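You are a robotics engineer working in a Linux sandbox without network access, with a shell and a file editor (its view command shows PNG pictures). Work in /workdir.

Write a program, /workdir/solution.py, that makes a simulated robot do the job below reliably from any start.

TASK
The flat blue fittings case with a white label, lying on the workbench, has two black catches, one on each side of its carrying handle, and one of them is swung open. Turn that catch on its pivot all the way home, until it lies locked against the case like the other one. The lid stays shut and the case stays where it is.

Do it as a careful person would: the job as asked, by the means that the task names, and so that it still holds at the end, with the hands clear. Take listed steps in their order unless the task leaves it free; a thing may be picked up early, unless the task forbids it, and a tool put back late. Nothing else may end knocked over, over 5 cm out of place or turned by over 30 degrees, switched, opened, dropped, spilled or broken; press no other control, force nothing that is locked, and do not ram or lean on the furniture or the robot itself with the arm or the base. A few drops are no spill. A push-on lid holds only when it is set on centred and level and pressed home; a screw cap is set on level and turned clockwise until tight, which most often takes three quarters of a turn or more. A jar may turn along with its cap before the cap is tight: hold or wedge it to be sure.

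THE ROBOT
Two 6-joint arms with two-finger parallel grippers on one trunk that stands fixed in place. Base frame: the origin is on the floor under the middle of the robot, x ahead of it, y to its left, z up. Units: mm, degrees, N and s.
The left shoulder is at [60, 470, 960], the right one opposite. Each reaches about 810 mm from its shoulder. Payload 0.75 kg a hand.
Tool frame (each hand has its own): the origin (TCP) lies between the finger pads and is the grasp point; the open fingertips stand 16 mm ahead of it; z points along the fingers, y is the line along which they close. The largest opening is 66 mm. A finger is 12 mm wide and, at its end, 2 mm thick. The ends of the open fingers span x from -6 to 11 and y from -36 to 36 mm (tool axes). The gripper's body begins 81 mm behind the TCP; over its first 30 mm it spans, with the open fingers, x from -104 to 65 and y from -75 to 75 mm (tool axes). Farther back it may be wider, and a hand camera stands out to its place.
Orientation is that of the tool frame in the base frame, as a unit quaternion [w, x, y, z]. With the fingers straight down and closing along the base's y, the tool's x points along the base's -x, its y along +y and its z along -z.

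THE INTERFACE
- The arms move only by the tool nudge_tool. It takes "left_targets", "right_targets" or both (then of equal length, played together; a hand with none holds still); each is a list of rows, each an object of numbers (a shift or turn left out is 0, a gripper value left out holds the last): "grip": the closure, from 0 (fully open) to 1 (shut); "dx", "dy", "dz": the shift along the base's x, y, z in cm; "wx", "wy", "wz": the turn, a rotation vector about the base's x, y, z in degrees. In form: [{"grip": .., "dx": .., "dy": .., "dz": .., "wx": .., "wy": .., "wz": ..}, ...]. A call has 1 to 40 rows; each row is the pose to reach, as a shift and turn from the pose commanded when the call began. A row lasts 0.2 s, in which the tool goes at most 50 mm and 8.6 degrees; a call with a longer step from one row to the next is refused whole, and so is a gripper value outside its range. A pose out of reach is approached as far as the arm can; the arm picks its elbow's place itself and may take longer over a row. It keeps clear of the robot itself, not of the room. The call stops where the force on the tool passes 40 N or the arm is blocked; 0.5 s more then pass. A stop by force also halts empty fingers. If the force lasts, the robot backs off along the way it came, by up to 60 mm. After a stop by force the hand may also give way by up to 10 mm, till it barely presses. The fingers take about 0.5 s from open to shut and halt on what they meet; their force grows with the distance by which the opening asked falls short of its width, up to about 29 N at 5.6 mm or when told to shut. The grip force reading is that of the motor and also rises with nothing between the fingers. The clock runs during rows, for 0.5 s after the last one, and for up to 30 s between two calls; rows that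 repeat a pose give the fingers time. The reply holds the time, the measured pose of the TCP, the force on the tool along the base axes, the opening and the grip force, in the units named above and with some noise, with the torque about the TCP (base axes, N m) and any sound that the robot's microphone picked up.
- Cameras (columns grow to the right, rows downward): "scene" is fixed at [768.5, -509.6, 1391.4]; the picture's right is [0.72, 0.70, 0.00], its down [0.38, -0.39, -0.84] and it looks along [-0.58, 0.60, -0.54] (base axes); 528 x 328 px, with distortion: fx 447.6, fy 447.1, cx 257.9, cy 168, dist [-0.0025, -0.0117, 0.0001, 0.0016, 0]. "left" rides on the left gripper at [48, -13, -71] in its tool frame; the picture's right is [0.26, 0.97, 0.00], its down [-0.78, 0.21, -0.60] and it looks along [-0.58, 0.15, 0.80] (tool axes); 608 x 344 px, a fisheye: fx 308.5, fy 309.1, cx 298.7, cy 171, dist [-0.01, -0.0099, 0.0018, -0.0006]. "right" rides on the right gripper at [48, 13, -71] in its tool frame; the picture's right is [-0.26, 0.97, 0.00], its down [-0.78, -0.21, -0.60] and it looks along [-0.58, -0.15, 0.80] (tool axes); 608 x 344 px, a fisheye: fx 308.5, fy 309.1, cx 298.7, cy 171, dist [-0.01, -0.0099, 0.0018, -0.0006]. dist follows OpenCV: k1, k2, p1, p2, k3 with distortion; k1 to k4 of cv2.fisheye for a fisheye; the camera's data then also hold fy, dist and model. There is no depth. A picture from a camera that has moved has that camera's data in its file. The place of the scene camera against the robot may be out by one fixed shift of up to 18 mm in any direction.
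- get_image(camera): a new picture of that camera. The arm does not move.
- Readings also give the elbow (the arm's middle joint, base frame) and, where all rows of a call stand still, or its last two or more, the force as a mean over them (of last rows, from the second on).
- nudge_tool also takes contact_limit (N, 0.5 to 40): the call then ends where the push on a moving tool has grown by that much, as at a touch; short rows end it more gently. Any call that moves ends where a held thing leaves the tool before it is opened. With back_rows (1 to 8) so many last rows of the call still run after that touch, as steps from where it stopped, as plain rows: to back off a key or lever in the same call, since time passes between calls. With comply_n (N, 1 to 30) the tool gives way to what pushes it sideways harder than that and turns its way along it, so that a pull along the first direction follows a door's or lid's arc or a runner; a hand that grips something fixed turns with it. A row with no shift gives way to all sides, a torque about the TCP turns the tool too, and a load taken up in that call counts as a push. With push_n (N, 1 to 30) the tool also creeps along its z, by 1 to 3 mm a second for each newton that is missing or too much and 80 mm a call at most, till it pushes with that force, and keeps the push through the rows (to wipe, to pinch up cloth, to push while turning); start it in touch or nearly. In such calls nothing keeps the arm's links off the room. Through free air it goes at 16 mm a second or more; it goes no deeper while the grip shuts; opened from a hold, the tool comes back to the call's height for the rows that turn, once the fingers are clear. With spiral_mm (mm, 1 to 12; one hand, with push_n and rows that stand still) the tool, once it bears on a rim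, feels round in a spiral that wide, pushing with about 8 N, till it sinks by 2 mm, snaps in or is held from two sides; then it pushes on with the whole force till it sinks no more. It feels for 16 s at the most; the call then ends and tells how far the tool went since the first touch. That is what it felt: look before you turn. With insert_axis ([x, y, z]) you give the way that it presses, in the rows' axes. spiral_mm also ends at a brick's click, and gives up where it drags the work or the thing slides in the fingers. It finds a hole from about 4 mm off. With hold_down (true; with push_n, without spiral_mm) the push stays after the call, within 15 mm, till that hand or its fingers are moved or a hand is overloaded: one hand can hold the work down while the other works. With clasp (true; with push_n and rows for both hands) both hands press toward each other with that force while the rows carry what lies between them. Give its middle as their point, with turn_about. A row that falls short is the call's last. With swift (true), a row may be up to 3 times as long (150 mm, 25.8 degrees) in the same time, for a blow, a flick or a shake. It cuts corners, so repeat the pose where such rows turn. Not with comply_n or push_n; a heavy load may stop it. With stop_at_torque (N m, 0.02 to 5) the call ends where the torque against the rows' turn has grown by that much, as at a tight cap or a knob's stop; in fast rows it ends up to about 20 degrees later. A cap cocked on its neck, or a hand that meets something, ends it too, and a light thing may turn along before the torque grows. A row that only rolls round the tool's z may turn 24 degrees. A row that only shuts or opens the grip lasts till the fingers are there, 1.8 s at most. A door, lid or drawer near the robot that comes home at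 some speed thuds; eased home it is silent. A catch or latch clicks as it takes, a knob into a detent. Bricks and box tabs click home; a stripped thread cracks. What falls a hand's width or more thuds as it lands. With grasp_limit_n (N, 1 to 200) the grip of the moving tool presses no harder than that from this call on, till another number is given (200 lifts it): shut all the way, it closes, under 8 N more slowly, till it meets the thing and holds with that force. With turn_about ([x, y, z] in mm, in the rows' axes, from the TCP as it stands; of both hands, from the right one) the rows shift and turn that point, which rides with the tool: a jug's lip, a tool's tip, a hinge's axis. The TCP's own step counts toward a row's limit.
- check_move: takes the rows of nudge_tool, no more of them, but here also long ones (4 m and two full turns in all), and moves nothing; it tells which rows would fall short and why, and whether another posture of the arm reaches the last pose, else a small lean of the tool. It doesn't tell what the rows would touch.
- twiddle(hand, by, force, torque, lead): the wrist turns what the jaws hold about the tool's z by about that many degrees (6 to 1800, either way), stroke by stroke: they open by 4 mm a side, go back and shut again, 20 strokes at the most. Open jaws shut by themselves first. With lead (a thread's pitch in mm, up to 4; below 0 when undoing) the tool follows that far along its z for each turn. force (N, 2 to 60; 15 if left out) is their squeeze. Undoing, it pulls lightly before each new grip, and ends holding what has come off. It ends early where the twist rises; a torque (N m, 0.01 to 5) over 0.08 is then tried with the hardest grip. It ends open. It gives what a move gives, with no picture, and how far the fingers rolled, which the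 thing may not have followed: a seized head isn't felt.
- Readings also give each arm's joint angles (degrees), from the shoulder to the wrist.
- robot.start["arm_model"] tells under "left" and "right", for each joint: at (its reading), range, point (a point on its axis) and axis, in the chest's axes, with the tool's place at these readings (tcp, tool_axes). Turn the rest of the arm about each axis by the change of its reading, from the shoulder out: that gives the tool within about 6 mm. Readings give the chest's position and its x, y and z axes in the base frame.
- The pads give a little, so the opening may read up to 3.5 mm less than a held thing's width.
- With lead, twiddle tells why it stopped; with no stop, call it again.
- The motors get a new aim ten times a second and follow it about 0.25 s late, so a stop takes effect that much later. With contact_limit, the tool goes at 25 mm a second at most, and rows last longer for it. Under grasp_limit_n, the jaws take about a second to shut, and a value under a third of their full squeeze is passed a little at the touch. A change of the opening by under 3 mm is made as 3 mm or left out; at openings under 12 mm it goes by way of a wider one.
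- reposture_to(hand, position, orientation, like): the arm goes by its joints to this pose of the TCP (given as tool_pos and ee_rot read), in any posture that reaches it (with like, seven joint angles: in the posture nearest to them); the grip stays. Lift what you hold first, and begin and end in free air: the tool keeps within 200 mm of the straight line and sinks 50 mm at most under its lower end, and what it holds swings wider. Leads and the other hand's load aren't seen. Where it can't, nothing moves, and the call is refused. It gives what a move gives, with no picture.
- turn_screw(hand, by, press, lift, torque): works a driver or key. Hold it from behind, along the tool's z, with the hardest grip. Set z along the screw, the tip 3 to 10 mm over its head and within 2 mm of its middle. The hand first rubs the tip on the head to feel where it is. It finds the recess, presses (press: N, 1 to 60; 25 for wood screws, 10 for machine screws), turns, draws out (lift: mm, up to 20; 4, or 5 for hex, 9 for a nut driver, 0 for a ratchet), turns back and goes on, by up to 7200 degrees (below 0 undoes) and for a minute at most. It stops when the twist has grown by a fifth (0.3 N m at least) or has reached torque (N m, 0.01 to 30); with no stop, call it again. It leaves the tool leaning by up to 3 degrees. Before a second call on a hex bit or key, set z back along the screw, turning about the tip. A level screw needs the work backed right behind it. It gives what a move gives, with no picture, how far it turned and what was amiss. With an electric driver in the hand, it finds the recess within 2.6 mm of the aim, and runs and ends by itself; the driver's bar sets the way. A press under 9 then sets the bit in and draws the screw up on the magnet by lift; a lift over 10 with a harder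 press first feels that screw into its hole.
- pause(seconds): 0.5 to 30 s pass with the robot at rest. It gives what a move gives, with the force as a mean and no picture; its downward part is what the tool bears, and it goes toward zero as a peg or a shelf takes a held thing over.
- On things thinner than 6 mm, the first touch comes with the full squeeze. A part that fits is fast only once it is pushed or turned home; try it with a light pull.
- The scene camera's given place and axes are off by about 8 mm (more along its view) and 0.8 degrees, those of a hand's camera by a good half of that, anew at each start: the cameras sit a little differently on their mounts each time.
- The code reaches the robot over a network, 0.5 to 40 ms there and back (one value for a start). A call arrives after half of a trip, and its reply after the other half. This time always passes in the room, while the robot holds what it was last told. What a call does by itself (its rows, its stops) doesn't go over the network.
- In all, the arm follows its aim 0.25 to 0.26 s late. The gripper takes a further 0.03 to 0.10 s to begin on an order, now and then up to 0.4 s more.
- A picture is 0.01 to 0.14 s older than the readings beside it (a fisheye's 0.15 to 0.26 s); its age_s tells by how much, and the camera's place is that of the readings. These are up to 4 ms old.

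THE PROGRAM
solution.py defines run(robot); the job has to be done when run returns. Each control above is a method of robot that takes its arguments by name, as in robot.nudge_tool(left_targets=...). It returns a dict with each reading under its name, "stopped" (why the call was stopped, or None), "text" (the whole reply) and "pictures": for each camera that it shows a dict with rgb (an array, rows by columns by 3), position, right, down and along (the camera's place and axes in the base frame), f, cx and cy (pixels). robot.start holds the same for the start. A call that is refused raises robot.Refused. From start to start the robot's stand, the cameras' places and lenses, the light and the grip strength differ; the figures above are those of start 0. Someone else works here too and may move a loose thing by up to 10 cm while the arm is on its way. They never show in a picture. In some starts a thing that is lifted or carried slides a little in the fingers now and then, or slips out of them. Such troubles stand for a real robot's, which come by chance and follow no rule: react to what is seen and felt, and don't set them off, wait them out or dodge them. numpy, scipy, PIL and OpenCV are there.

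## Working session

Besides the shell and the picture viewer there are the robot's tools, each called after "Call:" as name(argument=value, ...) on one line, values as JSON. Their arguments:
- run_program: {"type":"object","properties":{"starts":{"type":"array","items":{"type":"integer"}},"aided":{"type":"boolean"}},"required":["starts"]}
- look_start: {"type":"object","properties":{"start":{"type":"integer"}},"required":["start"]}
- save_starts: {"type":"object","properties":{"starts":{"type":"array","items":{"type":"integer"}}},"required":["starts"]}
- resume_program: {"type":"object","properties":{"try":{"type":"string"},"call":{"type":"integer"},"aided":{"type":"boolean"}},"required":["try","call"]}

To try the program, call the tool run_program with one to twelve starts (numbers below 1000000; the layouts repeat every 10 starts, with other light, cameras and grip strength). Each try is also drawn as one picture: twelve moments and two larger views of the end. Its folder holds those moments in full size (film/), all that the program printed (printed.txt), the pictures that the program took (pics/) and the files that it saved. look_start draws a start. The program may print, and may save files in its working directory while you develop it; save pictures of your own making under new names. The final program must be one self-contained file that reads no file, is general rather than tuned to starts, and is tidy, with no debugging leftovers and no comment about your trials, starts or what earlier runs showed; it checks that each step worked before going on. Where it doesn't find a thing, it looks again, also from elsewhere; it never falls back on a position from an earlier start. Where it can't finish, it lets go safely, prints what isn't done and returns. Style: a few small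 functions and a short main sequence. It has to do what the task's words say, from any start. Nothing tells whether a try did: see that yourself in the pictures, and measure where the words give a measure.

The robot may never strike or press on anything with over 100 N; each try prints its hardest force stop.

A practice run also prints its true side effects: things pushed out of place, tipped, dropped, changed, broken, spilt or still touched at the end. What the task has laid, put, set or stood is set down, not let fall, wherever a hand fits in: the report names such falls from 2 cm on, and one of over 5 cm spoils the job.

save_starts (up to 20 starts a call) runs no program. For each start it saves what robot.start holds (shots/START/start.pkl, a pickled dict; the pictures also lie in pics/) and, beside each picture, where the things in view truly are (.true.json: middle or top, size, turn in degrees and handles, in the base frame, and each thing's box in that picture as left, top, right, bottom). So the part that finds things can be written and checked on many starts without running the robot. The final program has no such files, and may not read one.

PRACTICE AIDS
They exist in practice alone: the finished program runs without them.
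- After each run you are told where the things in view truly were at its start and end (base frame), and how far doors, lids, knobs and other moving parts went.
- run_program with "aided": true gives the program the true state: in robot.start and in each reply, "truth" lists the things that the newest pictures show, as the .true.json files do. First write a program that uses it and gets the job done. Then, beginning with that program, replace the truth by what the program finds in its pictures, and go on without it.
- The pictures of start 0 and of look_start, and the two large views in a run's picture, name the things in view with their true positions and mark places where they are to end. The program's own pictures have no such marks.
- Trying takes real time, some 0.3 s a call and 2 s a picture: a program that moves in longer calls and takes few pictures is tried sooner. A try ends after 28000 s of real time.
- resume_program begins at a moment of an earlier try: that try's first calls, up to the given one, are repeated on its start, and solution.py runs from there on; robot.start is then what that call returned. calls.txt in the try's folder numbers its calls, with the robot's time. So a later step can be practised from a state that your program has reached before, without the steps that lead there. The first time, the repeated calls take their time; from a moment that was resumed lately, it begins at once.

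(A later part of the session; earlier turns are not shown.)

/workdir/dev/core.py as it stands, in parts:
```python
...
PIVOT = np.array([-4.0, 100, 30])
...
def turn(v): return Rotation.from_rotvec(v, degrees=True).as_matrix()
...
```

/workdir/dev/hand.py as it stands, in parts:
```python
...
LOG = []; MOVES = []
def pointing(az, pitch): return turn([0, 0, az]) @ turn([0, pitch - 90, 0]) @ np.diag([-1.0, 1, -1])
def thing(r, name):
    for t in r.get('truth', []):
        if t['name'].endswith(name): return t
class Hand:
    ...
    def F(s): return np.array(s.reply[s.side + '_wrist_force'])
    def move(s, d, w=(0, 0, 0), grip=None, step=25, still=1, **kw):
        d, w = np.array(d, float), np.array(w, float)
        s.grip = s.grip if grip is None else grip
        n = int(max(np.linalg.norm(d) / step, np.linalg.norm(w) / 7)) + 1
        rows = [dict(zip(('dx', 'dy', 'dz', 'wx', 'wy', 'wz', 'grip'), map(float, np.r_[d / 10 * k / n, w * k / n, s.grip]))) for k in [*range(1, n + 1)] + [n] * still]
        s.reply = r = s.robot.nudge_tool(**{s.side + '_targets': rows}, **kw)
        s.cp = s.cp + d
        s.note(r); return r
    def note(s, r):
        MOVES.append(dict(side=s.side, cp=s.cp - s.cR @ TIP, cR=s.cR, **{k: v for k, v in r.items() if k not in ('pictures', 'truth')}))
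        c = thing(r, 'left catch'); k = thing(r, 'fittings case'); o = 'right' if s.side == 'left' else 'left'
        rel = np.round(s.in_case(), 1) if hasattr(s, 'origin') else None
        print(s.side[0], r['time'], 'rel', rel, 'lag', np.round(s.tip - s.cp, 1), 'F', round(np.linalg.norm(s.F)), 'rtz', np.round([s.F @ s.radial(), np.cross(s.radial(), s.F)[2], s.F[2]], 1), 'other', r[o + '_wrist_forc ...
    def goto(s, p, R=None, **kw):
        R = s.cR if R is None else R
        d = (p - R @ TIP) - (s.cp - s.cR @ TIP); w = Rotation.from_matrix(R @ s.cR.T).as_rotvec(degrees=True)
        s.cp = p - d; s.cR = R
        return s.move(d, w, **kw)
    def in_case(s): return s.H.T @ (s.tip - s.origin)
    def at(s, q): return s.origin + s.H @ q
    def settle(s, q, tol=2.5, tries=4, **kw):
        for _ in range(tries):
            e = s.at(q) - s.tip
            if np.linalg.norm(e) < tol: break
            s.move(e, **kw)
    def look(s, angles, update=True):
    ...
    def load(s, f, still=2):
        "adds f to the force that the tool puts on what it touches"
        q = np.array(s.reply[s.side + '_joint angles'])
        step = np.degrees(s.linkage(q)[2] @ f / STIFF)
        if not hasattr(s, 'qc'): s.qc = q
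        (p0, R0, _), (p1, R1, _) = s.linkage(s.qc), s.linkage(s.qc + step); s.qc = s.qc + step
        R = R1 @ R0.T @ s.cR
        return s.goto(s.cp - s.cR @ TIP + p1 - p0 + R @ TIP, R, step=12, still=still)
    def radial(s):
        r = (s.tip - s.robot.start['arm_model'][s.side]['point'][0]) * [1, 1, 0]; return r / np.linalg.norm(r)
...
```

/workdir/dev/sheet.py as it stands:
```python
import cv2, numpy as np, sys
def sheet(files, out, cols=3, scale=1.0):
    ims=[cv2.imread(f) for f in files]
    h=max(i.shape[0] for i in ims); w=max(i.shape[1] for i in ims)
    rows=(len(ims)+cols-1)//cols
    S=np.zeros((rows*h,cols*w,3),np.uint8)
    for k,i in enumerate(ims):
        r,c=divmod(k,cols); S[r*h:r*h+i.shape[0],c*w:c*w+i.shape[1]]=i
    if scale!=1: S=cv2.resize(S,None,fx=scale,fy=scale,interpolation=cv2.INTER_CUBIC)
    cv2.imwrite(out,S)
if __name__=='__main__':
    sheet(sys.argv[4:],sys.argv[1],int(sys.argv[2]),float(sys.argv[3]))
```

```bash
cd /workdir; python3 - <<'E'
s=open('/workdir/dev/hand.py').read()
s=s.replace("""'other', r[o + '_wrist_force'],""","""'w', r[s.side + '_width'], r[s.side + '_grasp_force'],""")
s=s.replace("""    def radial(s):""","""    def aim(s, q, tol=1.5, tries=4, **kw):
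        "sideways by the wrist, forward by the arm"
        for _ in range(tries):
            e = s.at(q) - s.tip
            if np.linalg.norm(e) < tol: break
            w = np.degrees(np.cross(s.R[:, 2], e) / 215)
            s.goto(s.cp + e, turn(w) @ s.cR, step=8, **kw)
    def radial(s):""")
open('/workdir/dev/hand.py','w').write(s)
E
cat > dev/ex7.py <<'E'
def run(robot):
    np.set_printoptions(suppress=True)
    a=Hand(robot,'left')
    a.origin=np.array(thing(robot.start,'left catch')['pivot'])-PIVOT; a.H=np.eye(3)
    ang={1:70,-1:0}
    P=PIVOT
    a.goto(a.at(P+[-110,60,70]),pointing(-35,33)); a.look(ang)
    a.goto(a.at(P+[-75,30,15])); a.look(ang)
    a.goto(a.at(P+[-62,18,2]),grip=1); a.aim(P+[-62,18,-6]); a.look(ang)
    a.aim(P+[-50,10,-9],tries=1); a.aim(P+[-36,0,-9])
    for q in ([-35,0,4],[-30,0,18],[-22,0,30],[-18,0,36]):
        a.aim(P+q,tol=2.5,tries=2)
    a.look({1:5,-1:0})
    a.move([-45,45,25]); a.move([0,0,45])
    R=a.H@pointing(-45,25)@turn([0,0,7])
    print('side finger',R@[0,33,0])
    a.goto(a.at([-25,165,90]),R,grip=0); a.look({1:5,-1:0})
    a.aim([-5,143,66]); a.look({1:5,-1:0})
    a.aim([7.5,131,63]); a.look({1:5,-1:0},False)
    for w in (62,58,54,50,46):
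        r=a.move([0,0,0],grip=1-w/66)
        if 'click' in r['text']: print(r['text']); break
    a.look({1:0,-1:0},False)
    a.move([0,0,0],grip=0); a.move([-45,45,25]); a.look({1:0,-1:0},False)
    pickle.dump(MOVES,open('moves.pkl','wb'))
    pickle.dump(LOG,open('log.pkl','wb'))
E
cat dev/core.py dev/hand.py dev/ex7.py > solution.py
```

```text
(no output)
```

Call:
run_program(starts=[4], aided=true)

```text
start 4: the program ran to its end; ended at 45 s after 43 calls; force stops 1, the hardest at 40 N; side effects: none; picture: runs/010_start4/film.png
truly, at the start (base frame, mm): copper fittings case left catch middle [571.0, -50.0, 890.0], turned to 70.0 degrees (shut 0.0, open 70.0); copper fittings case right catch middle [588.0, -250.0, 913.0], turned to 0.0 degrees (shut 0.0, open 70.0); copper fittings case lid middle [708.0, -150.0, 923.0], turned to -0.0 degrees (shut 0.0, open 110.0); fittings case middle [687.0, -150.0, 887.0], turned -90.0 degrees; second clamp jaw middle [691.0, -387.0, 871.0], turned to -0.0 degrees (shut 0.0, open 36.0); aluminium foot block middle [650.0, 180.0, 870.0], turned -87.0 degrees; spring clamp middle [699.0, -416.0, 870.0], turned 2.0 degrees
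truly, at the end (base frame, mm): copper fittings case left catch middle [603.0, -61.0, 912.0], turned to 5.5 degrees (shut 0.0, open 70.0); aluminium foot block middle [650.0, 180.0, 870.0], turned -87.0 degrees; copper fittings case lid middle [724.0, -163.0, 923.0], turned to -0.0 degrees (shut 0.0, open 110.0); fittings case middle [703.0, -163.0, 887.0], turned -91.0 degrees; copper fittings case right catch middle [601.0, -261.0, 913.0], turned to 0.0 degrees (shut 0.0, open 70.0); spring clamp middle [873.0, -20.0, 870.0], turned -85.0 degrees; first clamp jaw middle [902.0, -11.0, 871.0], turned to -0.0 degrees (shut 0.0, open 36.0); second clamp jaw middle [691.0, -387.0, 871.0], turned to -0.0 degrees (shut 0.0, open 36.0); drill chuck middle [910.0, 220.0, 1034.0], turned to 0.0 degrees (shut 0.0, open 360.0); second top drawer middle [728.0, 110.0, 537.0], slid to 0.0 (shut 0.0, open 315.0); drill quill middle [910.0, 220.0, 1094.0], slid to -0.0 (shut 0.0, open 50.0); spring clamp middle [699.0, -416.0, 870.0], turned 2.0 degrees; vacuum pump switch middle [1000.0, -145.0, 954.0], turned to -0.0 degrees (shut 0.0, open 44.0)
truly, parts that move: copper fittings case left catch turns from 0 (shut) to 70 (open) degrees: 70 at the start, 5.4 to 70 on the way, 5.5 at the end; copper fittings case right catch turns from 0 (shut) to 70 (open) degrees: 0 at the start, 0 to 0 on the way, 0 at the end; copper fittings case lid turns from 0 (shut) to 110 (open) degrees: -0 at the start, -0 to -0 on the way, -0 at the end; second clamp jaw turns from 0 (shut) to 36 (open) degrees: -0 at the start, -0 to -0 on the way, -0 at the end; first clamp jaw turns from 0 (shut) to 36 (open) degrees: -0 at the start, -0 to -0 on the way, -0 at the end; second top drawer slides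 from 0 (shut) to 315 (open) mm: 0 at the start, 0 to 0 on the way, 0 at the end; drill chuck turns from 0 (shut) to 360 (open) degrees: 0 at the start, 0 to 0 on the way, 0 at the end; vacuum pump switch turns from 0 (shut) to 44 (open) degrees: -0 at the start, -0 to -0 on the way, -0 at the end
88.2] F 19 rtz [-18.1  -5.4   3.5] w 66.0 0.1 | 23.9 ([694.0, -155.0], -90.0)  {}
l 29.0 rel [-26.4 159.8  98.6] lag [-86.4  43.1 120.8] F 18 rtz [-16.8  -6.4   3.7] w 66.0 0.1 | 23.9 ([694.0, -155.0], -90.0)  {}
l 29.7 rel [-25.9 159.7  97.2] lag [-108.5   58.   152. ] F 19 rtz [-17.5  -4.9   3.7] w 66.0 0.0 | 23.9 ([694.0, -155.0], -90.0)  {}
  LOOK left 154 415 tip in case [-29.7 162.3  88.2] diff to expected [-3.9  2.7 -9. ] origin [ 627.7 -141.1  853. ] rot [-3.7  2.   4.4]
l 30.6 rel [-26.9 160.2  86.1] lag [-145.    84.5  175.1] F 19 rtz [-18.1  -6.1   3.7] w 66.0 0.1 | 23.9 ([694.0, -155.0], -90.0)  {}
l 31.5 rel [-22.6 156.8  82.3] lag [-177.   107.9  194.4] F 20 rtz [-18.   -6.8   3.7] w 66.0 0.0 | 23.9 ([694.0, -155.0], -90.0)  {}
l 35.2 rel [  6.  130.   60.9] lag [-178.4  106.7  192.4] F 9 rtz [ 5.9  6.2 -3. ] w 66.0 0.1 | 5.4 ([695.0, -156.0], -90.0) stopped in row 7 (left hand): the force on the tool passed its limit at 40 N (the readings are from after the stop); the commanded pose is now the measured one {}
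l 36.2 rel [  5.6 130.1  59.5] lag [-180.2  105.7  188.9] F 12 rtz [ 7.4  9.  -3.2] w 66.0 0.0 | 5.5 ([695.0, -156.0], -90.0)  {}
  LOOK left 275 430 tip in case [  4.  127.4  52.9] diff to expected [-1.7 -2.7 -6.7] origin [ 626.  -138.4  859.6] rot [-3.9  3.7  3. ]
l 38.1 rel [  6.1 130.2  60. ] lag [-179.8  105.8  189.4] F 20 rtz [11.8 15.  -4.7] w 63.0 0.1 | 5.5 ([697.0, -157.0], -91.0)  {}
l 39.1 rel [  6.1 130.9  59.5] lag [-179.9  106.5  188.9] F 12 rtz [-0.4 10.8 -5.5] w 56.4 0.6 | 5.4 ([698.0, -158.0], -91.0)  {}
l 40.5 rel [  6.2 131.2  59.4] lag [-179.8  106.8  188.8] F 17 rtz [ 7.7 14.7 -5.3] w 54.8 0.1 | 5.5 ([700.0, -160.0], -91.0)  {}
l 41.6 rel [  6.2 131.4  59.3] lag [-179.8  107.   188.7] F 17 rtz [-7.6 13.4 -6.5] w 50.2 1.0 | 5.4 ([700.0, -160.0], -91.0)  {}
l 42.8 rel [  6.2 131.8  58.7] lag [-179.8  107.5  188.1] F 27 rtz [-14.4  20.8  -8.1] w 46.2 0.0 | 5.5 ([703.0, -163.0], -91.0)  {}
  LOOK left 247 430 tip in case [ -3.8 135.3  51.6] diff to expected [-10.    3.5  -7.2] origin [ 633.8 -144.2  860.1] rot [-3.8  3.4  2.6]
l 44.0 rel [  6.2 131.4  59.3] lag [-179.8  107.1  188.6] F 28 rtz [-6.7 26.4 -7.6] w 66.0 0.0 | 5.5 ([703.0, -163.0], -91.0)  {}
l 45.0 rel [-11.1 149.7  58.9] lag [-153.4   78.9  163.3] F 25 rtz [23.2  5.1 -7.3] w 66.0 0.0 | 5.5 ([703.0, -163.0], -91.0)  {}
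  LOOK left 293 427 tip in case [-21.5 153.   51.7] diff to expected [-10.4   3.3  -7.2] origin [ 633.6 -144.6  860.1] rot [-2.9  2.9  2.6]
```

```bash
cd /workdir; cat runs/010*/printed.txt | cut -c1-220
```

```text
l 2.8 rel [-114.7  161.6  104. ] lag [-0.7  1.6  4. ] F 5 rtz [-0.9 -1.5  4.9] w 66.0 0.1 | 70.0 ([687.0, -150.0], -90.0)  {}
mount [ 45.4  -9.3 -65.7] 0.7781981968729252
  LOOK left 330 441 tip in case [-123.   146.2  108.1] diff to expected [ -8.3 -15.4   4.1] origin [ 616.7 -127.   855.9] rot [-3.3  3.3  3.4]
l 5.1 rel [-82.1 133.5  42.3] lag [-3.3  3.3 -2.7] F 15 rtz [-12.8   0.5   7.4] w 66.0 0.1 | 70.0 ([687.0, -150.0], -90.0)  {}
mount [ 45.4  -9.3 -65.7] 0.7673442215829003
  LOOK left 287 303 tip in case [-83.3 136.6  40.1] diff to expected [-1.2  3.1 -2.1] origin [ 619.9 -128.7  858. ] rot [-3.2  3.5  4.2]
l 7.8 rel [-71.2 118.7  28.2] lag [-5.2  0.3 -3.8] F 17 rtz [-15.5   1.7   5.6] w 0.0 20.5 | 70.0 ([687.0, -150.0], -90.0)  {}
l 8.8 rel [-64.9 119.8  23.8] lag [-4.3  2.2 -4. ] F 14 rtz [-13.2   1.1   4.7] w 0.0 20.9 | 70.0 ([687.0, -150.0], -90.0)  {}
l 9.7 rel [-65.  118.7  24.6] lag [-3.3  3.  -3.4] F 11 rtz [-9.5  0.1  5.4] w 0.0 20.3 | 70.0 ([687.0, -150.0], -90.0)  {}
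  LOOK left 211 249 tip in case [-62.5 118.   24.7] diff to expected [ 2.4 -0.7  0.1] origin [ 616.7 -128.7  857.9] rot [-3.4  2.8  3.8]
l 11.0 rel [-55.2 110.8  20.4] lag [-4.5  3.7 -4. ] F 17 rtz [-14.5   1.9   8.3] w 0.0 20.9 | 70.0 ([687.0, -150.0], -90.0)  {}
l 12.3 rel [-40.4  98.5  20.3] lag [-4.8  2.2 -4.7] F 17 rtz [-15.    1.1   8.5] w 0.0 20.4 | 70.0 ([692.0, -154.0], -90.0)  {}
l 13.4 rel [-38.5  98.6  22.1] lag [-3.2  0.9 -3.5] F 3 rtz [-1.8  0.   2. ] w 0.0 19.9 | 67.8 ([693.0, -154.0], -90.0)  {}
l 14.4 rel [-39.2  99.7  19.3] lag [-2.4  0.6 -5.3] F 6 rtz [ 5.1 -2.9 -1.1] w 0.0 20.2 | 69.9 ([693.0, -154.0], -90.0)  {}
l 15.3 rel [-40.1 100.4  17.5] lag [-2.5  1.  -8.8] F 6 rtz [ 5.7 -1.7 -2.1] w 0.0 20.3 | 69.9 ([693.0, -154.0], -90.0)  {}
l 16.4 rel [-37.6 102.9  16.8] lag [ -1.3   4.  -26. ] F 20 rtz [ 17.5  -1.2 -10.3] w 0.0 20.7 | 69.9 ([693.0, -154.0], -90.0)  {}
l 17.8 rel [-39.8  99.3  29.7] lag [ -2.    3.2 -30.4] F 16 rtz [ 12.    1.8 -10.3] w 0.0 20.8 | 69.9 ([693.0, -154.0], -90.0)  {}
l 19.1 rel [-33.8  98.4  47. ] lag [ -1.7   1.6 -31.4] F 23 rtz [21.2  1.8 -9.1] w 0.0 20.9 | 47.8 ([694.0, -155.0], -90.0)  {}
l 20.2 rel [-27.8  99.6  59.5] lag [ -3.4   1.2 -31.8] F 10 rtz [ 7.8 -0.2 -5.9] w 0.0 20.6 | 32.6 ([694.0, -155.0], -90.0)  {}
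l 21.4 rel [-22.3 100.1  72.8] lag [ -3.7   1.3 -25.1] F 4 rtz [-2.9 -0.7 -2.9] w 0.0 20.3 | 25.7 ([694.0, -155.0], -90.0)  {}
l 22.3 rel [-21.8 100.2  71.6] lag [ -3.6   1.5 -19.5] F 11 rtz [-11.2  -2.   -1.5] w 0.0 20.0 | 24.0 ([694.0, -155.0], -90.0)  {}
  LOOK left 172 373 tip in case [-25.7 102.3  72.2] diff to expected [-3.9  2.1  0.6] origin [ 617.9 -131.5  857.2] rot [-3.3  7.5  2.2]
l 23.8 rel [-65.4 148.   91.9] lag [  0.1   0.6 -24.8] F 20 rtz [19.1 -0.6 -6.5] w 0.0 20.4 | 23.9 ([694.0, -155.0], -90.0)  {}
l 24.9 rel [-65.  148.  131.2] lag [  0.4   0.7 -30.6] F 10 rtz [-1.2 -1.  -9.7] w 0.0 20.6 | 23.9 ([694.0, -155.0], -90.0)  {}
side finger [23.5193956  22.85941439  3.64488745]
l 26.0 rel [-41.3 160.9 108.5] lag [-16.1  -4.8  18.5] F 18 rtz [-18.2  -2.2   0.6] w 66.0 0.2 | 23.9 ([694.0, -155.0], -90.0)  {}
  LOOK left 125 247 tip in case [-40.1 170.1 121.8] diff to expected [ 1.1  9.2 13.3] origin [ 624.6 -138.5  843.9] rot [-1.9  1.5  4.7]
l 27.5 rel [-28.1 161.8 102. ] lag [-40.7  12.1  54.4] F 19 rtz [-18.3  -4.4   2.9] w 66.0 0.2 | 23.9 ([694.0, -155.0], -90.0)  {}
l 28.2 rel [-26.6 160.9  99.7] lag [-63.6  28.1  88.2] F 19 rtz [-18.1  -5.4   3.5] w 66.0 0.1 | 23.9 ([694.0, -155.0], -90.0)  {}
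l 29.0 rel [-26.4 159.8  98.6] lag [-86.4  43.1 120.8] F 18 rtz [-16.8  -6.4   3.7] w 66.0 0.1 | 23.9 ([694.0, -155.0], -90.0)  {}
l 29.7 rel [-25.9 159.7  97.2] lag [-108.5   58.   152. ] F 19 rtz [-17.5  -4.9   3.7] w 66.0 0.0 | 23.9 ([694.0, -155.0], -90.0)  {}
  LOOK left 154 415 tip in case [-29.7 162.3  88.2] diff to expected [-3.9  2.7 -9. ] origin [ 627.7 -141.1  853. ] rot [-3.7  2.   4.4]
l 30.6 rel [-26.9 160.2  86.1] lag [-145.    84.5  175.1] F 19 rtz [-18.1  -6.1   3.7] w 66.0 0.1 | 23.9 ([694.0, -155.0], -90.0)  {}
l 31.5 rel [-22.6 156.8  82.3] lag [-177.   107.9  194.4] F 20 rtz [-18.   -6.8   3.7] w 66.0 0.0 | 23.9 ([694.0, -155.0], -90.0)  {}
l 35.2 rel [  6.  130.   60.9] lag [-178.4  106.7  192.4] F 9 rtz [ 5.9  6.2 -3. ] w 66.0 0.1 | 5.4 ([695.0, -156.0], -90.0) stopped in row 7 (left hand): the force on the tool passed its limit at 40 N (the readings are 
l 36.2 rel [  5.6 130.1  59.5] lag [-180.2  105.7  188.9] F 12 rtz [ 7.4  9.  -3.2] w 66.0 0.0 | 5.5 ([695.0, -156.0], -90.0)  {}
  LOOK left 275 430 tip in case [  4.  127.4  52.9] diff to expected [-1.7 -2.7 -6.7] origin [ 626.  -138.4  859.6] rot [-3.9  3.7  3. ]
l 38.1 rel [  6.1 130.2  60. ] lag [-179.8  105.8  189.4] F 20 rtz [11.8 15.  -4.7] w 63.0 0.1 | 5.5 ([697.0, -157.0], -91.0)  {}
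l 39.1 rel [  6.1 130.9  59.5] lag [-179.9  106.5  188.9] F 12 rtz [-0.4 10.8 -5.5] w 56.4 0.6 | 5.4 ([698.0, -158.0], -91.0)  {}
l 40.5 rel [  6.2 131.2  59.4] lag [-179.8  106.8  188.8] F 17 rtz [ 7.7 14.7 -5.3] w 54.8 0.1 | 5.5 ([700.0, -160.0], -91.0)  {}
l 41.6 rel [  6.2 131.4  59.3] lag [-179.8  107.   188.7] F 17 rtz [-7.6 13.4 -6.5] w 50.2 1.0 | 5.4 ([700.0, -160.0], -91.0)  {}
l 42.8 rel [  6.2 131.8  58.7] lag [-179.8  107.5  188.1] F 27 rtz [-14.4  20.8  -8.1] w 46.2 0.0 | 5.5 ([703.0, -163.0], -91.0)  {}
  LOOK left 247 430 tip in case [ -3.8 135.3  51.6] diff to expected [-10.    3.5  -7.2] origin [ 633.8 -144.2  860.1] rot [-3.8  3.4  2.6]
l 44.0 rel [  6.2 131.4  59.3] lag [-179.8  107.1  188.6] F 28 rtz [-6.7 26.4 -7.6] w 66.0 0.0 | 5.5 ([703.0, -163.0], -91.0)  {}
l 45.0 rel [-11.1 149.7  58.9] lag [-153.4   78.9  163.3] F 25 rtz [23.2  5.1 -7.3] w 66.0 0.0 | 5.5 ([703.0, -163.0], -91.0)  {}
  LOOK left 293 427 tip in case [-21.5 153.   51.7] diff to expected [-10.4   3.3  -7.2] origin [ 633.6 -144.6  860.1] rot [-2.9  2.9  2.6]
```

```bash
cd /workdir; python3 - <<'E'
import pickle
M=pickle.load(open('runs/010_start4/moves.pkl','rb'))
for r in M: print(r['time'],r['left_joint angles'],r['left_ft_torque'],[l for l in r['text'].split('\n') if not l.startswith(('left_','right_','chest','time'))])
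E
python3 dev/sheet.py dev/a.png 3 0.8 runs/010_start4/pics/0{08,20,24,29,34,40}_left.png; ls runs/010_start4/pics
```

```text
2.8 [51.6, 24.4, 0.0, 90.8, -56.6, 15.6, 64.8] [0.23, 0.12, 0.36] ["left joints allow a turn about the tool's z of: [240.0, -110.0]"]
5.1 [48.5, 36.2, 0.0, 83.8, -67.9, 11.3, 74.8] [0.21, 0.0, 0.38] ["left joints allow a turn about the tool's z of: [250.0, -100.0]"]
7.8 [48.5, 41.1, 0.0, 77.0, -58.5, 11.8, 65.3] [-0.23, -0.05, -0.33] ["left joints allow a turn about the tool's z of: [240.0, -110.0]"]
8.8 [48.3, 42.3, 0.0, 75.5, -58.2, 12.8, 64.8] [0.07, -0.04, -0.01] ["left joints allow a turn about the tool's z of: [240.0, -110.0]"]
9.7 [48.2, 42.3, 0.0, 75.5, -58.1, 12.4, 64.8] [0.31, 0.01, 0.34] ["left joints allow a turn about the tool's z of: [240.0, -110.0]"]
11.0 [48.0, 44.5, 0.0, 72.6, -56.6, 12.1, 63.1] [0.16, 0.09, 0.3] ["left joints allow a turn about the tool's z of: [240.0, -110.0]"]
12.3 [47.7, 48.1, 0.0, 67.5, -63.2, 11.8, 69.1] [0.17, 0.01, 0.39] ["left joints allow a turn about the tool's z of: [250.0, -110.0]"]
13.4 [47.7, 48.1, 0.0, 67.4, -66.2, 11.6, 72.2] [-0.28, 0.03, -0.31] ["left joints allow a turn about the tool's z of: [250.0, -100.0]"]
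14.4 [47.7, 48.1, 0.0, 67.7, -65.3, 11.7, 71.1] [0.13, -0.09, 0.1] ["left joints allow a turn about the tool's z of: [240.0, -110.0]"]
15.3 [47.6, 48.1, 0.0, 67.9, -64.6, 11.7, 70.5] [0.04, -0.06, -0.03] ["left joints allow a turn about the tool's z of: [250.0, -100.0]"]
16.4 [47.6, 48.1, 0.0, 69.8, -86.4, 11.5, 91.8] [0.08, -0.05, 0.36] ["left joints allow a turn about the tool's z of: [270.0, -80.0]"]
17.8 [47.7, 47.0, 0.0, 71.9, -111.4, 11.4, 116.7] [0.04, 0.03, -0.11] ["left joints allow a turn about the tool's z of: [290.0, -60.0]"]
19.1 [47.8, 46.8, 0.0, 72.3, -126.6, 15.3, 131.6] [0.07, 0.41, -0.29] ["left joints allow a turn about the tool's z of: [310.0, -40.0]"]
20.2 [47.9, 46.7, 0.0, 72.4, -131.9, 18.6, 136.0] [0.04, 0.36, -0.26] ["left joints allow a turn about the tool's z of: [310.0, -40.0]"]
21.4 [47.9, 46.7, 0.0, 71.7, -133.2, 20.8, 137.4] [0.07, 0.36, -0.23] ["left joints allow a turn about the tool's z of: [310.0, -40.0]"]
22.3 [47.8, 46.7, 0.0, 71.0, -129.3, 19.6, 133.9] [-0.05, -0.31, 0.23] ["left joints allow a turn about the tool's z of: [310.0, -40.0]"]
23.8 [48.0, 34.1, 0.0, 90.4, -139.8, 24.1, 145.4] [0.13, 0.42, -0.2] ["left joints allow a turn about the tool's z of: [320.0, -30.0]"]
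24.9 [48.0, 30.2, 0.0, 88.5, -128.6, 19.9, 133.2] [-0.03, -0.34, 0.26] ["left joints allow a turn about the tool's z of: [310.0, -40.0]"]
26.0 [41.1, 31.9, 0.0, 85.3, -172.3, 5.3, 168.1] [-0.24, -0.21, 0.1] ['left hand out of reach, approached as far as the arm can: row 3 (row 3: joint 4 at its end (1 is at the shoulder); short by 4.0 mm and 1.0 degrees)', "left joints allow a turn about the tool's z of: [340.0, -10.0]"]
27.5 [40.8, 36.1, 0.0, 79.9, -160.8, 1.3, 155.9] [-0.17, -0.36, 0.09] ["left hand out of reach, approached as far as the arm can: row 4 (row 4: the arm can't take that pose from this posture; short by 7.0 mm and 1.0 degrees)", "left joints allow a turn about the tool's z of: [340.0, -150.0]"]
28.2 [40.8, 36.6, 0.0, 79.4, -157.6, 1.2, 152.7] [-0.08, -0.27, 0.04] ["left hand out of reach, approached as far as the arm can: row 1 (row 1: the arm can't take that pose from this posture; short by 6.0 mm and 1.0 degrees)", "left joints allow a turn about the tool's z of: [340.0, -150.0]"]
29.0 [40.8, 36.8, 0.0, 79.0, -156.2, 0.8, 151.3] [-0.16, -0.29, 0.15] ["left hand out of reach, approached as far as the arm can: row 1 (row 1: the arm can't take that pose from this posture; short by 5.0 mm and 1.0 degrees)", "left joints allow a turn about the tool's z of: [340.0, -150.0]"]
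29.7 [40.7, 37.1, 0.0, 78.7, -156.2, 0.5, 151.3] [-0.2, -0.19, 0.13] ["left hand out of reach, approached as far as the arm can: row 1 (row 1: the arm can't take that pose from this posture; short by 5.0 mm and 1.0 degrees)", "left joints allow a turn about the tool's z of: [340.0, -140.0]"]
30.6 [40.7, 37.8, 0.0, 77.7, -155.9, 0.3, 151.0] [-0.23, -0.28, 0.2] ["left hand out of reach, approached as far as the arm can: row 1 (row 1: the arm can't take that pose from this posture; short by 4.0 mm and 0.0 degrees)", "left joints allow a turn about the tool's z of: [340.0, -350.0]"]
31.5 [40.6, 39.2, 0.0, 76.0, -155.7, -0.1, 150.8] [-0.26, -0.28, 0.16] ["left hand out of reach, approached as far as the arm can: row 2 (row 2: the arm can't take that pose from this posture; short by 8.0 mm and 0.0 degrees)", "left joints allow a turn about the tool's z of: [340.0, -350.0]"]
35.2 [40.2, 49.1, 0.0, 61.5, -168.8, -4.8, 171.3] [-0.76, 0.44, 0.35] ["left joints allow a turn about the tool's z of: [350.0, -10.0]", 'stops so far: 1, the hardest at 40 N', 'stopped in row 7 (left hand): the force on the tool passed its limit at 40 N (the readings are from after the stop); the commanded pose is now the measured one']
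36.2 [40.2, 49.1, 0.0, 61.9, -168.4, -4.3, 172.0] [-1.07, 1.09, 0.54] ["left joints allow a turn about the tool's z of: [350.0, -10.0]", 'stops so far: 1, the hardest at 40 N']
38.1 [40.2, 49.1, 0.0, 62.1, -167.8, -3.8, 172.4] [-1.68, 2.04, 0.9] ["left joints allow a turn about the tool's z of: [350.0, -10.0]", 'stops so far: 1, the hardest at 40 N']
39.1 [40.2, 49.0, 0.0, 62.2, -168.1, -3.8, 172.6] [-1.97, 1.24, 0.99] ["left joints allow a turn about the tool's z of: [350.0, -10.0]", 'stops so far: 1, the hardest at 40 N']
40.5 [40.2, 49.0, 0.0, 62.2, -168.0, -3.8, 173.0] [-1.99, 1.9, 1.04] ["left joints allow a turn about the tool's z of: [350.0, -10.0]", 'stops so far: 1, the hardest at 40 N']
41.6 [40.2, 49.0, 0.0, 62.3, -168.3, -3.8, 173.3] [-2.43, 1.55, 1.19] ["left joints allow a turn about the tool's z of: [350.0, -10.0]", 'stops so far: 1, the hardest at 40 N']
42.8 [40.1, 49.0, 0.0, 62.3, -168.6, -4.0, 173.6] [-3.12, 2.24, 1.52] ["left joints allow a turn about the tool's z of: [350.0, -10.0]", 'stops so far: 1, the hardest at 40 N']
44.0 [40.2, 49.0, 0.0, 62.2, -168.3, -4.0, 173.2] [-3.23, 3.28, 1.62] ["left joints allow a turn about the tool's z of: [350.0, -10.0]", 'stops so far: 1, the hardest at 40 N']
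45.0 [40.3, 43.8, 0.0, 71.4, -169.5, -1.0, 173.4] [-0.9, 1.35, 0.67] ["left hand out of reach, approached as far as the arm can: row 2 (row 2: the arm can't take that pose from this posture; short by 17.0 mm and 0.0 degrees)", "left joints allow a turn about the tool's z of: [350.0, -150.0]", 'stops so far: 1, the hardest at 40 N']
000_left.json
000_left.png
000_right.json
000_right.png
000_scene.json
000_scene.png
002_left.json
002_left.png
005_left.json
005_left.png
009_left.json
009_left.png
024_left.json
024_left.png
028_left.json
028_left.png
034_left.json
034_left.png
040_left.json
040_left.png
047_left.json
047_left.png
050_left.json
050_left.png[ WARN:0@0.007] global loadsave.cpp:275 findDecoder imread_('runs/010_start4/pics/008_left.png'): can't open/read file: check file path/integrity
[ WARN:0@0.007] global loadsave.cpp:275 findDecoder imread_('runs/010_start4/pics/020_left.png'): can't open/read file: check file path/integrity
[ WARN:0@0.013] global loadsave.cpp:275 findDecoder imread_('runs/010_start4/pics/029_left.png'): can't open/read file: check file path/integrity
Traceback (most recent call last):
  File "/workdir/dev/sheet.py", line 12, in <module>
    sheet(sys.argv[4:],sys.argv[1],int(sys.argv[2]),float(sys.argv[3]))
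    ~~~~~^^^^^^^^^^^^^^^^^^^^^^^^^^^^^^^^^^^^^^^^^^^^^^^^^^^^^^^^^^^^^^
  File "/workdir/dev/sheet.py", line 4, in sheet
    h=max(i.shape[0] for i in ims); w=max(i.shape[1] for i in ims)
  File "/workdir/dev/sheet.py", line 4, in <genexpr>
    h=max(i.shape[0] for i in ims); w=max(i.shape[1] for i in ims)
          ^^^^^^^
AttributeError: 'NoneType' object has no attribute 'shape'
```

```bash
cd /workdir; python3 dev/sheet.py dev/a.png 2 1 runs/010_start4/pics/0{09,24,28,40,47,50}_left.png
```

```text
(no output)
```

View /workdir/dev/a.png

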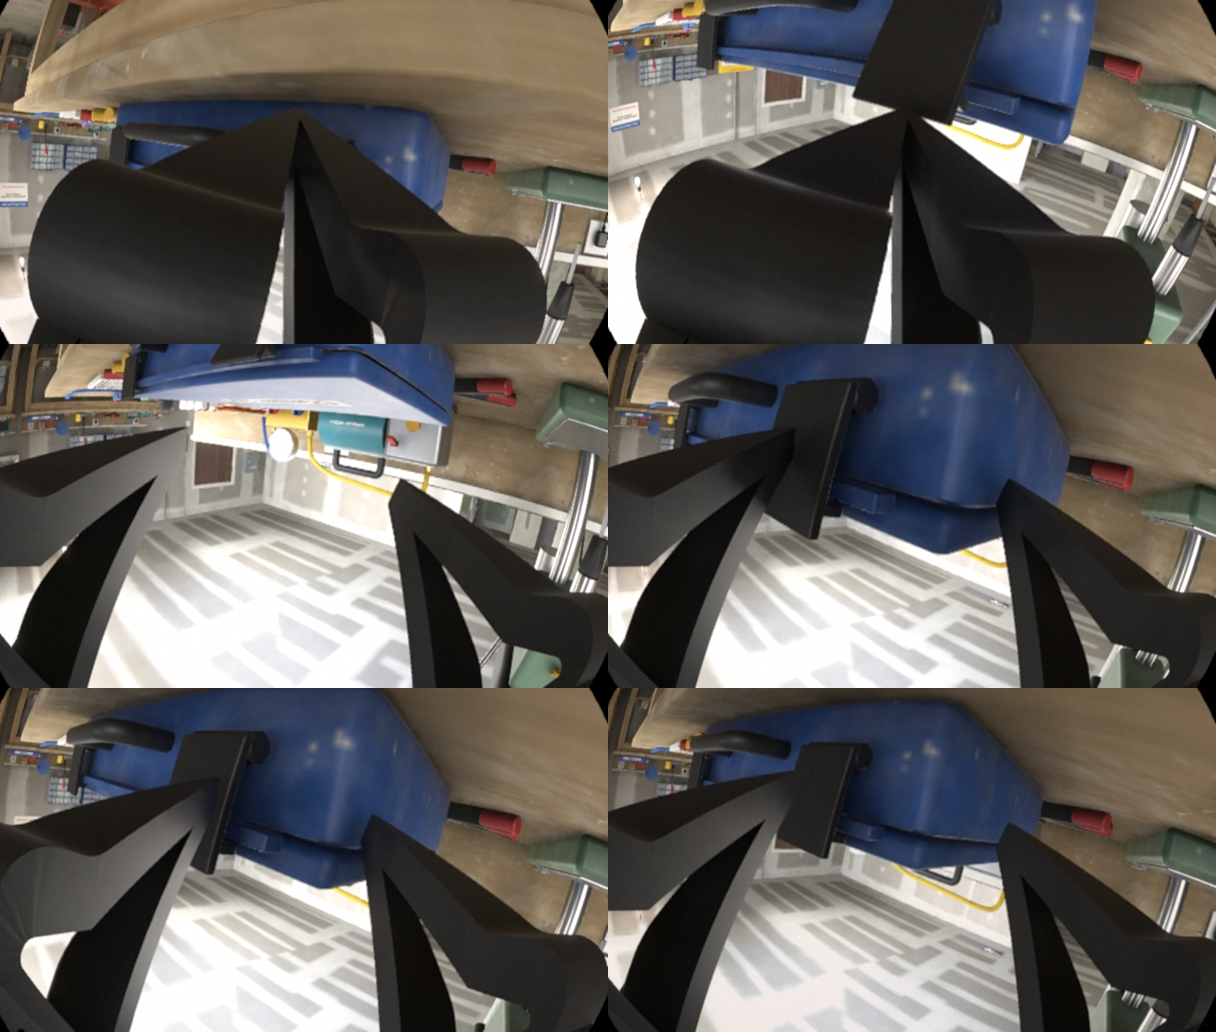

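```bash
cd /workdir; python3 dev/arm.py runs/009_start4 | head -14 | cut -c1-220;  python3 - <<'E'
import pickle
M=pickle.load(open('runs/009_start4/moves.pkl','rb'))
for r in M[:14]: print(r['time'],r['right_wrist_force'],r['right_ft_torque'],[l for l in r['text'].split('\n') if not l.startswith(('left_','right_','chest','time'))])
E
```

```text
r 2.2 fkerr [-0.2  0.2 -0.3] q [32.98  6.91 94.23 -7.32 39.88 11.71] dq [ 0.11 -0.46  0.18 -0.81 -0.13  0.72] tau [-0.78  1.3   3.86 -0.01  1.8   0.01]
r 5.3 fkerr [-0.4  0.5  0.1] q [34.54 39.29 57.24 -8.07 44.41 13.08] dq [ 0.26  0.94 -2.68 -0.67  1.6   0.51] tau [ 1.02 -2.69 -6.72 -0.02 -4.36  0.01]
r 6.2 fkerr [-0.5  0.3 -0.6] q [34.56 40.58 56.07 -8.11 44.55 13.11] dq [ 0.32  1.05 -2.84 -0.7   1.41  0.6 ] tau [ 0.66 -1.68 -5.75 -0.11 -4.21 -0.01]
r 7.2 fkerr [-0.2  0.5  0.2] q [34.55 40.96 55.88 -8.13 44.39 13.16] dq [ 0.33  0.8  -1.93 -0.81  0.73  0.73] tau [ 0.5   0.11 -2.68 -0.05 -2.48 -0.03]
r 8.1 fkerr [ 0.3 -0.4  0.4] q [34.64 41.1  56.08 -8.39 43.31 13.43] dq [ 0.24  0.8  -1.43 -0.68  0.97  0.64] tau [ 0.27  4.07  3.45  0.15  1.21 -0.02]
r 9.1 fkerr [ 0.7 -0.5  0.6] q [34.66 41.31 56.66 -8.47 42.63 13.59] dq [ 0.21  0.76 -1.35 -0.74  0.84  0.67] tau [ 0.23  3.93  3.56  0.18  1.34 -0.01]
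r 10.0 fkerr [-0.1  0.3  0.2] q [34.67 41.5  56.92 -8.68 41.81 13.9 ] dq [ 0.2   0.75 -0.98 -0.67  0.86  0.56] tau [-0.28  6.41  6.34  0.18  2.74 -0.02]
r 11.3 fkerr [-0.2  0.5 -0. ] q [34.67 41.47 57.07 -8.78 41.57 13.95] dq [ 0.27  1.92 -0.61 -0.25  1.56  0.5 ] tau [ 0.33  9.69  7.85  0.39  3.11 -0.03]
r 12.7 fkerr [-0.1  0.4 -0. ] q [34.57 41.46 57.05 -8.31 41.61 13.63] dq [ 0.3   3.1  -0.   -0.46  2.14  0.8 ] tau [ 0.42 12.7   9.38  0.59  3.59  0.04]
r 13.9 fkerr [-0.   0.4  0.1] q [34.78 41.23 57.48 -8.77 41.27 13.96] dq [-0.03  4.52  0.22  0.21  3.29  0.45] tau [ 0.07 -0.08 -0.4  -0.07 -0.33 -0.05]
r 15.2 fkerr [ 0.1 -0.3 -0.2] q [34.63 40.97 57.94 -8.22 41.14 13.55] dq [ 0.11  5.92  0.44 -0.01  4.31  0.84] tau [-0.86  7.01  8.96  0.22  5.04 -0.01]
r 16.6 fkerr [ 0.4 -0.2  0.2] q [34.62 40.59 58.63 -8.3  40.83 14.01] dq [0.26 7.22 0.06 0.33 4.69 0.38] tau [0.1  8.85 9.51 0.49 4.79 0.07]
r 17.9 fkerr [ 0.4 -0.2  0.3] q [34.55 40.17 59.4  -7.86 40.47 13.64] dq [ 0.3   8.59 -0.37  0.06  5.17  0.75] tau [-0.72 13.89 14.03  0.47  6.47  0.04]
r 19.0 fkerr [ 0.4 -0.4  0. ] q [34.56 40.15 59.53 -7.96 40.27 13.72] dq [ 0.44  9.08 -0.52  0.29  4.93  0.67] tau [ 0.87 15.22 12.95  0.6   5.13 -0.05]
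2.2 [8.0, 6.8, 5.0] [-0.3, 0.35, -0.08] ["right joints allow a turn about the tool's z of: [160.0, -180.0]"]
5.3 [-21.6, -15.9, -5.0] [0.23, -0.36, 0.05] ["right joints allow a turn about the tool's z of: [160.0, -180.0]"]
6.2 [-20.1, -14.2, -2.4] [-0.01, 0.09, 0.01] ["right joints allow a turn about the tool's z of: [160.0, -180.0]"]
7.2 [-11.1, -8.0, 0.9] [-0.2, 0.42, -0.04] ["right joints allow a turn about the tool's z of: [160.0, -180.0]"]
8.1 [4.8, 2.7, 6.8] [-0.22, 0.43, -0.04] ["right joints allow a turn about the tool's z of: [160.0, -190.0]"]
9.1 [5.6, 3.3, 6.5] [-0.24, 0.39, -0.05] ["right joints allow a turn about the tool's z of: [160.0, -190.0]"]
10.0 [10.6, 7.5, 10.2] [-0.28, 0.46, -0.07] ["right joints allow a turn about the tool's z of: [160.0, -190.0]"]
11.3 [7.9, 4.6, 14.5] [-0.04, 0.09, -0.03] ["right joints allow a turn about the tool's z of: [160.0, -190.0]"]
12.7 [5.6, 2.9, 18.4] [0.09, -0.34, -0.01] ["right joints allow a turn about the tool's z of: [160.0, -190.0]"]
13.9 [-1.4, -1.0, 0.0] [0.02, 0.09, -0.02] ["right joints allow a turn about the tool's z of: [160.0, -190.0]", 'stops so far: 1, the hardest at 40 N', 'stopped in row 4 (right hand): the force on the tool passed its limit at 40 N (the readings are from after the stop); the commanded pose is now the measured one']
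15.2 [18.5, 13.6, 9.7] [0.11, -0.28, -0.03] ["right joints allow a turn about the tool's z of: [160.0, -190.0]", 'stops so far: 1, the hardest at 40 N']
16.6 [16.6, 10.5, 12.7] [0.05, -0.21, 0.05] ["right joints allow a turn about the tool's z of: [160.0, -190.0]", 'stops so far: 1, the hardest at 40 N']
17.9 [22.0, 15.7, 21.0] [-0.27, 0.21, -0.07] ["right joints allow a turn about the tool's z of: [160.0, -190.0]", 'stops so far: 1, the hardest at 40 N']
19.0 [15.2, 8.4, 23.3] [-0.19, 0.39, -0.06] ["right joints allow a turn about the tool's z of: [160.0, -190.0]", 'stops so far: 1, the hardest at 40 N']Exception ignored on flushing sys.stdout:
BrokenPipeError: [Errno 32] Broken pipe
```

```bash
cd /workdir; python3 - <<'E'
s=open('/workdir/dev/hand.py').read()
s=s.replace("step=12, still=still","step=4, still=still")
s=s.replace("""    def radial(s):""","""    def tilt(s, q, **kw):
        e = s.at(q) - s.tip; z = s.R[:, 2]; e = e - (e @ z) * z
        s.goto(s.cp + e, turn(np.degrees(np.cross(z, e) / 215)) @ s.cR, step=8, **kw)
    def radial(s):""")
s=s.replace("""'w', r[s.side + '_width']""","""'q5', r[s.side + '_joint angles'][5], 'w', r[s.side + '_width']""")
open('/workdir/dev/hand.py','w').write(s)
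E
cat > dev/ex8.py <<'E'
def run(robot):
    np.set_printoptions(suppress=True)
    a=Hand(robot,'right'); l=Hand(robot,'left')
    l.move([-30,80,30])
    a.origin=np.array(thing(robot.start,'left catch')['pivot'])-PIVOT; a.H=np.eye(3)
    ang={1:70,-1:0}
    P=PIVOT
    a.goto(a.at(P+[-120,-30,90]),pointing(8,30)); a.look(ang)
    a.goto(a.at(P+[-90,-8,25]),pointing(8,25)); a.look(ang)
    a.goto(a.at(P+[-70,-4,8]),grip=1); a.aim(P+[-62,-3,2],tries=2); a.look(ang)
    a.aim(P+[-50,-1,-4],tries=1); a.aim(P+[-38,0,-8],tries=2)
    for q in ([-35,0,6],[-28,0,20],[-20,0,32],[-16,0,37]):
        a.tilt(P+q)
    a.look({1:5,-1:0})
    a.move([-30,-20,25]); a.move([0,0,45])
    z=pointing(50,40)[:,2]; c=np.array([.863,-.231,.449]); c-=(c@z)*z; c/=np.linalg.norm(c)
    R=a.H@np.c_[np.cross(-c,z),-c,z]
    w=36
    Lq=np.array([16,95,70.4])
    T=Lq-c*w/2-a.H.T@R@[9.1,0,.4]
    a.goto(a.at(T+[-15,-15,45]),R,grip=0); a.look({1:5,-1:0})
    a.goto(a.at(T+[-5,-5,20]),grip=1-w/66); a.look({1:5,-1:0})
    a.settle(T+[0,0,8],tries=2); a.look({1:5,-1:0})
    for i in range(6):
        e=a.at(T)-a.tip
        a.move([e[0]*.7,e[1]*.7,-4],step=4)
        if a.F[2]>9 and a.in_case()[2]<T[2]+4: break
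    a.look({1:5,-1:0},False)
    for i in range(4):
        e=a.F-(6*a.radial()+[0,0,24])
        a.load(e*min(.8,5/np.linalg.norm(e)))
    for w in (32,28,24,20,16):
        r=a.move([0,0,0],grip=1-w/66,still=3)
        if 'click' in r['text']: print(r['text']); break
    a.look({1:0,-1:0},False)
    pickle.dump(MOVES,open('moves.pkl','wb'))
    pickle.dump(LOG,open('log.pkl','wb'))
E
cat dev/core.py dev/hand.py dev/ex8.py > solution.py
```

```text
(no output)
```

Call:
run_program(starts=[4], aided=true)

```text
start 4: the program ran to its end; ended at 59 s after 40 calls; force stops 0; side effects: case copper catch left is still touched; picture: runs/011_start4/film.png
truly, at the start (base frame, mm): copper fittings case left catch middle [571.0, -50.0, 890.0], turned to 70.0 degrees (shut 0.0, open 70.0); copper fittings case right catch middle [588.0, -250.0, 913.0], turned to 0.0 degrees (shut 0.0, open 70.0); copper fittings case lid middle [708.0, -150.0, 923.0], turned to -0.0 degrees (shut 0.0, open 110.0); fittings case middle [687.0, -150.0, 887.0], turned -90.0 degrees; second clamp jaw middle [691.0, -387.0, 871.0], turned to -0.0 degrees (shut 0.0, open 36.0); aluminium foot block middle [650.0, 180.0, 870.0], turned -87.0 degrees; spring clamp middle [699.0, -416.0, 870.0], turned 2.0 degrees
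truly, at the end (base frame, mm): copper fittings case left catch middle [608.0, -61.0, 890.0], turned to 70.0 degrees (shut 0.0, open 70.0); fittings case middle [716.0, -170.0, 888.0], turned -94.0 degrees; copper fittings case lid middle [737.0, -171.0, 923.0], turned to -0.0 degrees (shut 0.0, open 110.0); copper fittings case right catch middle [609.0, -262.0, 913.0], turned to 0.0 degrees (shut 0.0, open 70.0); aluminium foot block middle [650.0, 180.0, 870.0], turned -87.0 degrees; spring clamp middle [873.0, -20.0, 870.0], turned -85.0 degrees; first clamp jaw middle [902.0, -11.0, 871.0], turned to -0.0 degrees (shut 0.0, open 36.0); second clamp jaw middle [691.0, -387.0, 871.0], turned to -0.0 degrees (shut 0.0, open 36.0); aluminium foot block middle [650.0, 300.0, 870.0], turned -89.0 degrees; spring clamp middle [699.0, -416.0, 870.0], turned 2.0 degrees; vacuum pump switch middle [1000.0, -145.0, 954.0], turned to -0.0 degrees (shut 0.0, open 44.0); second top drawer middle [728.0, 110.0, 537.0], slid to 0.0 (shut 0.0, open 315.0); third clamp jaw middle [703.0, -480.0, 871.0], turned to -0.0 degrees (shut 0.0, open 36.0); foam backer rod offcut middle [895.0, -370.0, 878.0]; drill chuck middle [910.0, 220.0, 1034.0], turned to 0.0 degrees (shut 0.0, open 360.0)
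truly, parts that move: copper fittings case left catch turns from 0 (shut) to 70 (open) degrees: 70 at the start, 4.4 to 70 on the way, 70 at the end; copper fittings case right catch turns from 0 (shut) to 70 (open) degrees: 0 at the start, 0 to 0 on the way, 0 at the end; copper fittings case lid turns from 0 (shut) to 110 (open) degrees: -0 at the start, -0 to -0 on the way, -0 at the end; second clamp jaw turns from 0 (shut) to 36 (open) degrees: -0 at the start, -0 to -0 on the way, -0 at the end; first clamp jaw turns from 0 (shut) to 36 (open) degrees: -0 at the start, -0 to -0 on the way, -0 at the end; second top drawer slides from 0 (shut) to 315 (open) mm: 0 at the start, 0 to 0 on the way, 0 at the end; vacuum pump switch turns from 0 (shut) to 44 (open) degrees: -0 at the start, -0 to -0 on the way, -0 at the end; third clamp jaw turns from 0 (shut) to 36 (open) degrees: -0 at the start, -0 to -0 on the way, -0 at the end
([694.0, -155.0], -91.0)  {}
r 30.7 rel [  0.7 104.9  68.9] lag [-15.4   3.6  21.8] F 10 rtz [ 7.6 -2.   6.4] q5 4.2 w 37.0 1.8 | 5.4 ([694.0, -155.0], -91.0)  {}
r 31.8 rel [  0.9 104.7  69. ] lag [-14.2   2.6  25.8] F 10 rtz [ 6.2 -1.2  7.8] q5 5.0 w 37.0 2.0 | 5.4 ([694.0, -155.0], -91.0)  {}
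  LOOK right 150 211 tip in case [ -7.9 106.8  71.9] diff to expected [-8.8  2.1  3. ] origin [ 603.  -148.   855.5] rot [-0.6 -0.7 -0.8]
r 33.9 rel [  0.8 104.2  68.1] lag [-11.5   5.4  43.2] F 14 rtz [ 5.1 -0.4 13.4] q5 5.2 w 37.0 2.3 | 5.5 ([694.0, -155.0], -91.0)  {}
r 35.8 rel [  0.5 103.8  67.6] lag [-7.6  8.  61.3] F 15 rtz [ 5.2 -1.6 14.1] q5 5.2 w 37.3 3.2 | 5.5 ([694.0, -155.0], -91.0)  {}
r 37.7 rel [  0.8 103.1  67.1] lag [-4.8 12.9 78.6] F 23 rtz [ 1.4  0.5 22.7] q5 5.0 w 37.6 4.5 | 5.5 ([694.0, -155.0], -91.0)  {}
r 39.1 rel [  0.7 102.9  66.9] lag [-1.1 12.5 84.9] F 26 rtz [11.3 -2.2 23.4] q5 4.8 w 38.0 5.5 | 5.5 ([694.0, -155.0], -91.0)  {}
r 45.2 rel [  0.6 102.3  67.3] lag [-1.2 11.8 85.3] F 26 rtz [ 9.  -4.3 24. ] q5 4.8 w 36.0 10.7 | 5.0 ([694.0, -155.0], -90.0)  {}
r 51.4 rel [ -0.9 102.7  67.9] lag [-2.7 12.2 85.9] F 25 rtz [ 1.7 -1.1 24.5] q5 4.3 w 32.7 11.5 | 5.0 ([694.0, -155.0], -90.0)  {}
r 57.5 rel [ -1.8 103.6  68.9] lag [-3.6 13.1 86.9] F 26 rtz [ 2.9 -4.6 25.4] q5 4.3 w 29.0 14.3 | 4.4 ([694.0, -155.0], -90.0)  {}
r 59.0 rel [-5.3 98.8 40.6] lag [-7.1  8.3 58.7] F 17 rtz [ 2.3 -2.5 17.1] q5 3.4 w 21.4 7.8 | 70.0 ([716.0, -170.0], -94.0)  {'heard': 'click'}
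time: 59.0
left_tool_pos: [238.1, 191.8, 1096.5]
left_ee_rot: [-0.003, 0.0, 1.0, 0.005]
left_wrist_force: [3.1, -4.0, 2.6]
left_mean force: [2.29, -3.42, 1.47]
left_ft_torque: [0.07, 0.07, 0.01]
left_width: 66.0
left_grasp_force: 0.0
left_joint angles: [57.4, -4.7, 0.0, 88.6, 0.0, 96.9, 57.4]
left_elbow: [79.1, 441.0, 1264.0]
right_tool_pos: [579.5, -55.2, 906.4]
right_ee_rot: [0.51, -0.445, 0.734, 0.055]
right_wrist_force: [3.4, -0.5, 17.1]
right_mean force: [3.68, -0.07, 18.9]
right_ft_torque: [-0.05, -0.28, 0.22]
right_width: 21.4
right_grasp_force: 7.8
right_joint angles: [39.1, 38.5, 0.0, 83.0, -153.7, 3.4, 129.4]
right_elbow: [241.1, -323.1, 1157.9]
right joints allow a turn about the tool's z of: [60.0, -320.0]
chest position: [-0.1, 0.2, 960.0]
chest axes: [[1.0, 0.0, 0.0003], [0.0, 1.0, -0.0002], [-0.0003, 0.0002, 1.0]]
heard: click
  LOOK right 29 232 tip in case [-28.3  99.4  63. ] diff to expected [-23.1   0.6  22.4] origin [ 582.7 -150.   836.1] rot [ -8.3 -29.6 -19.7]
```

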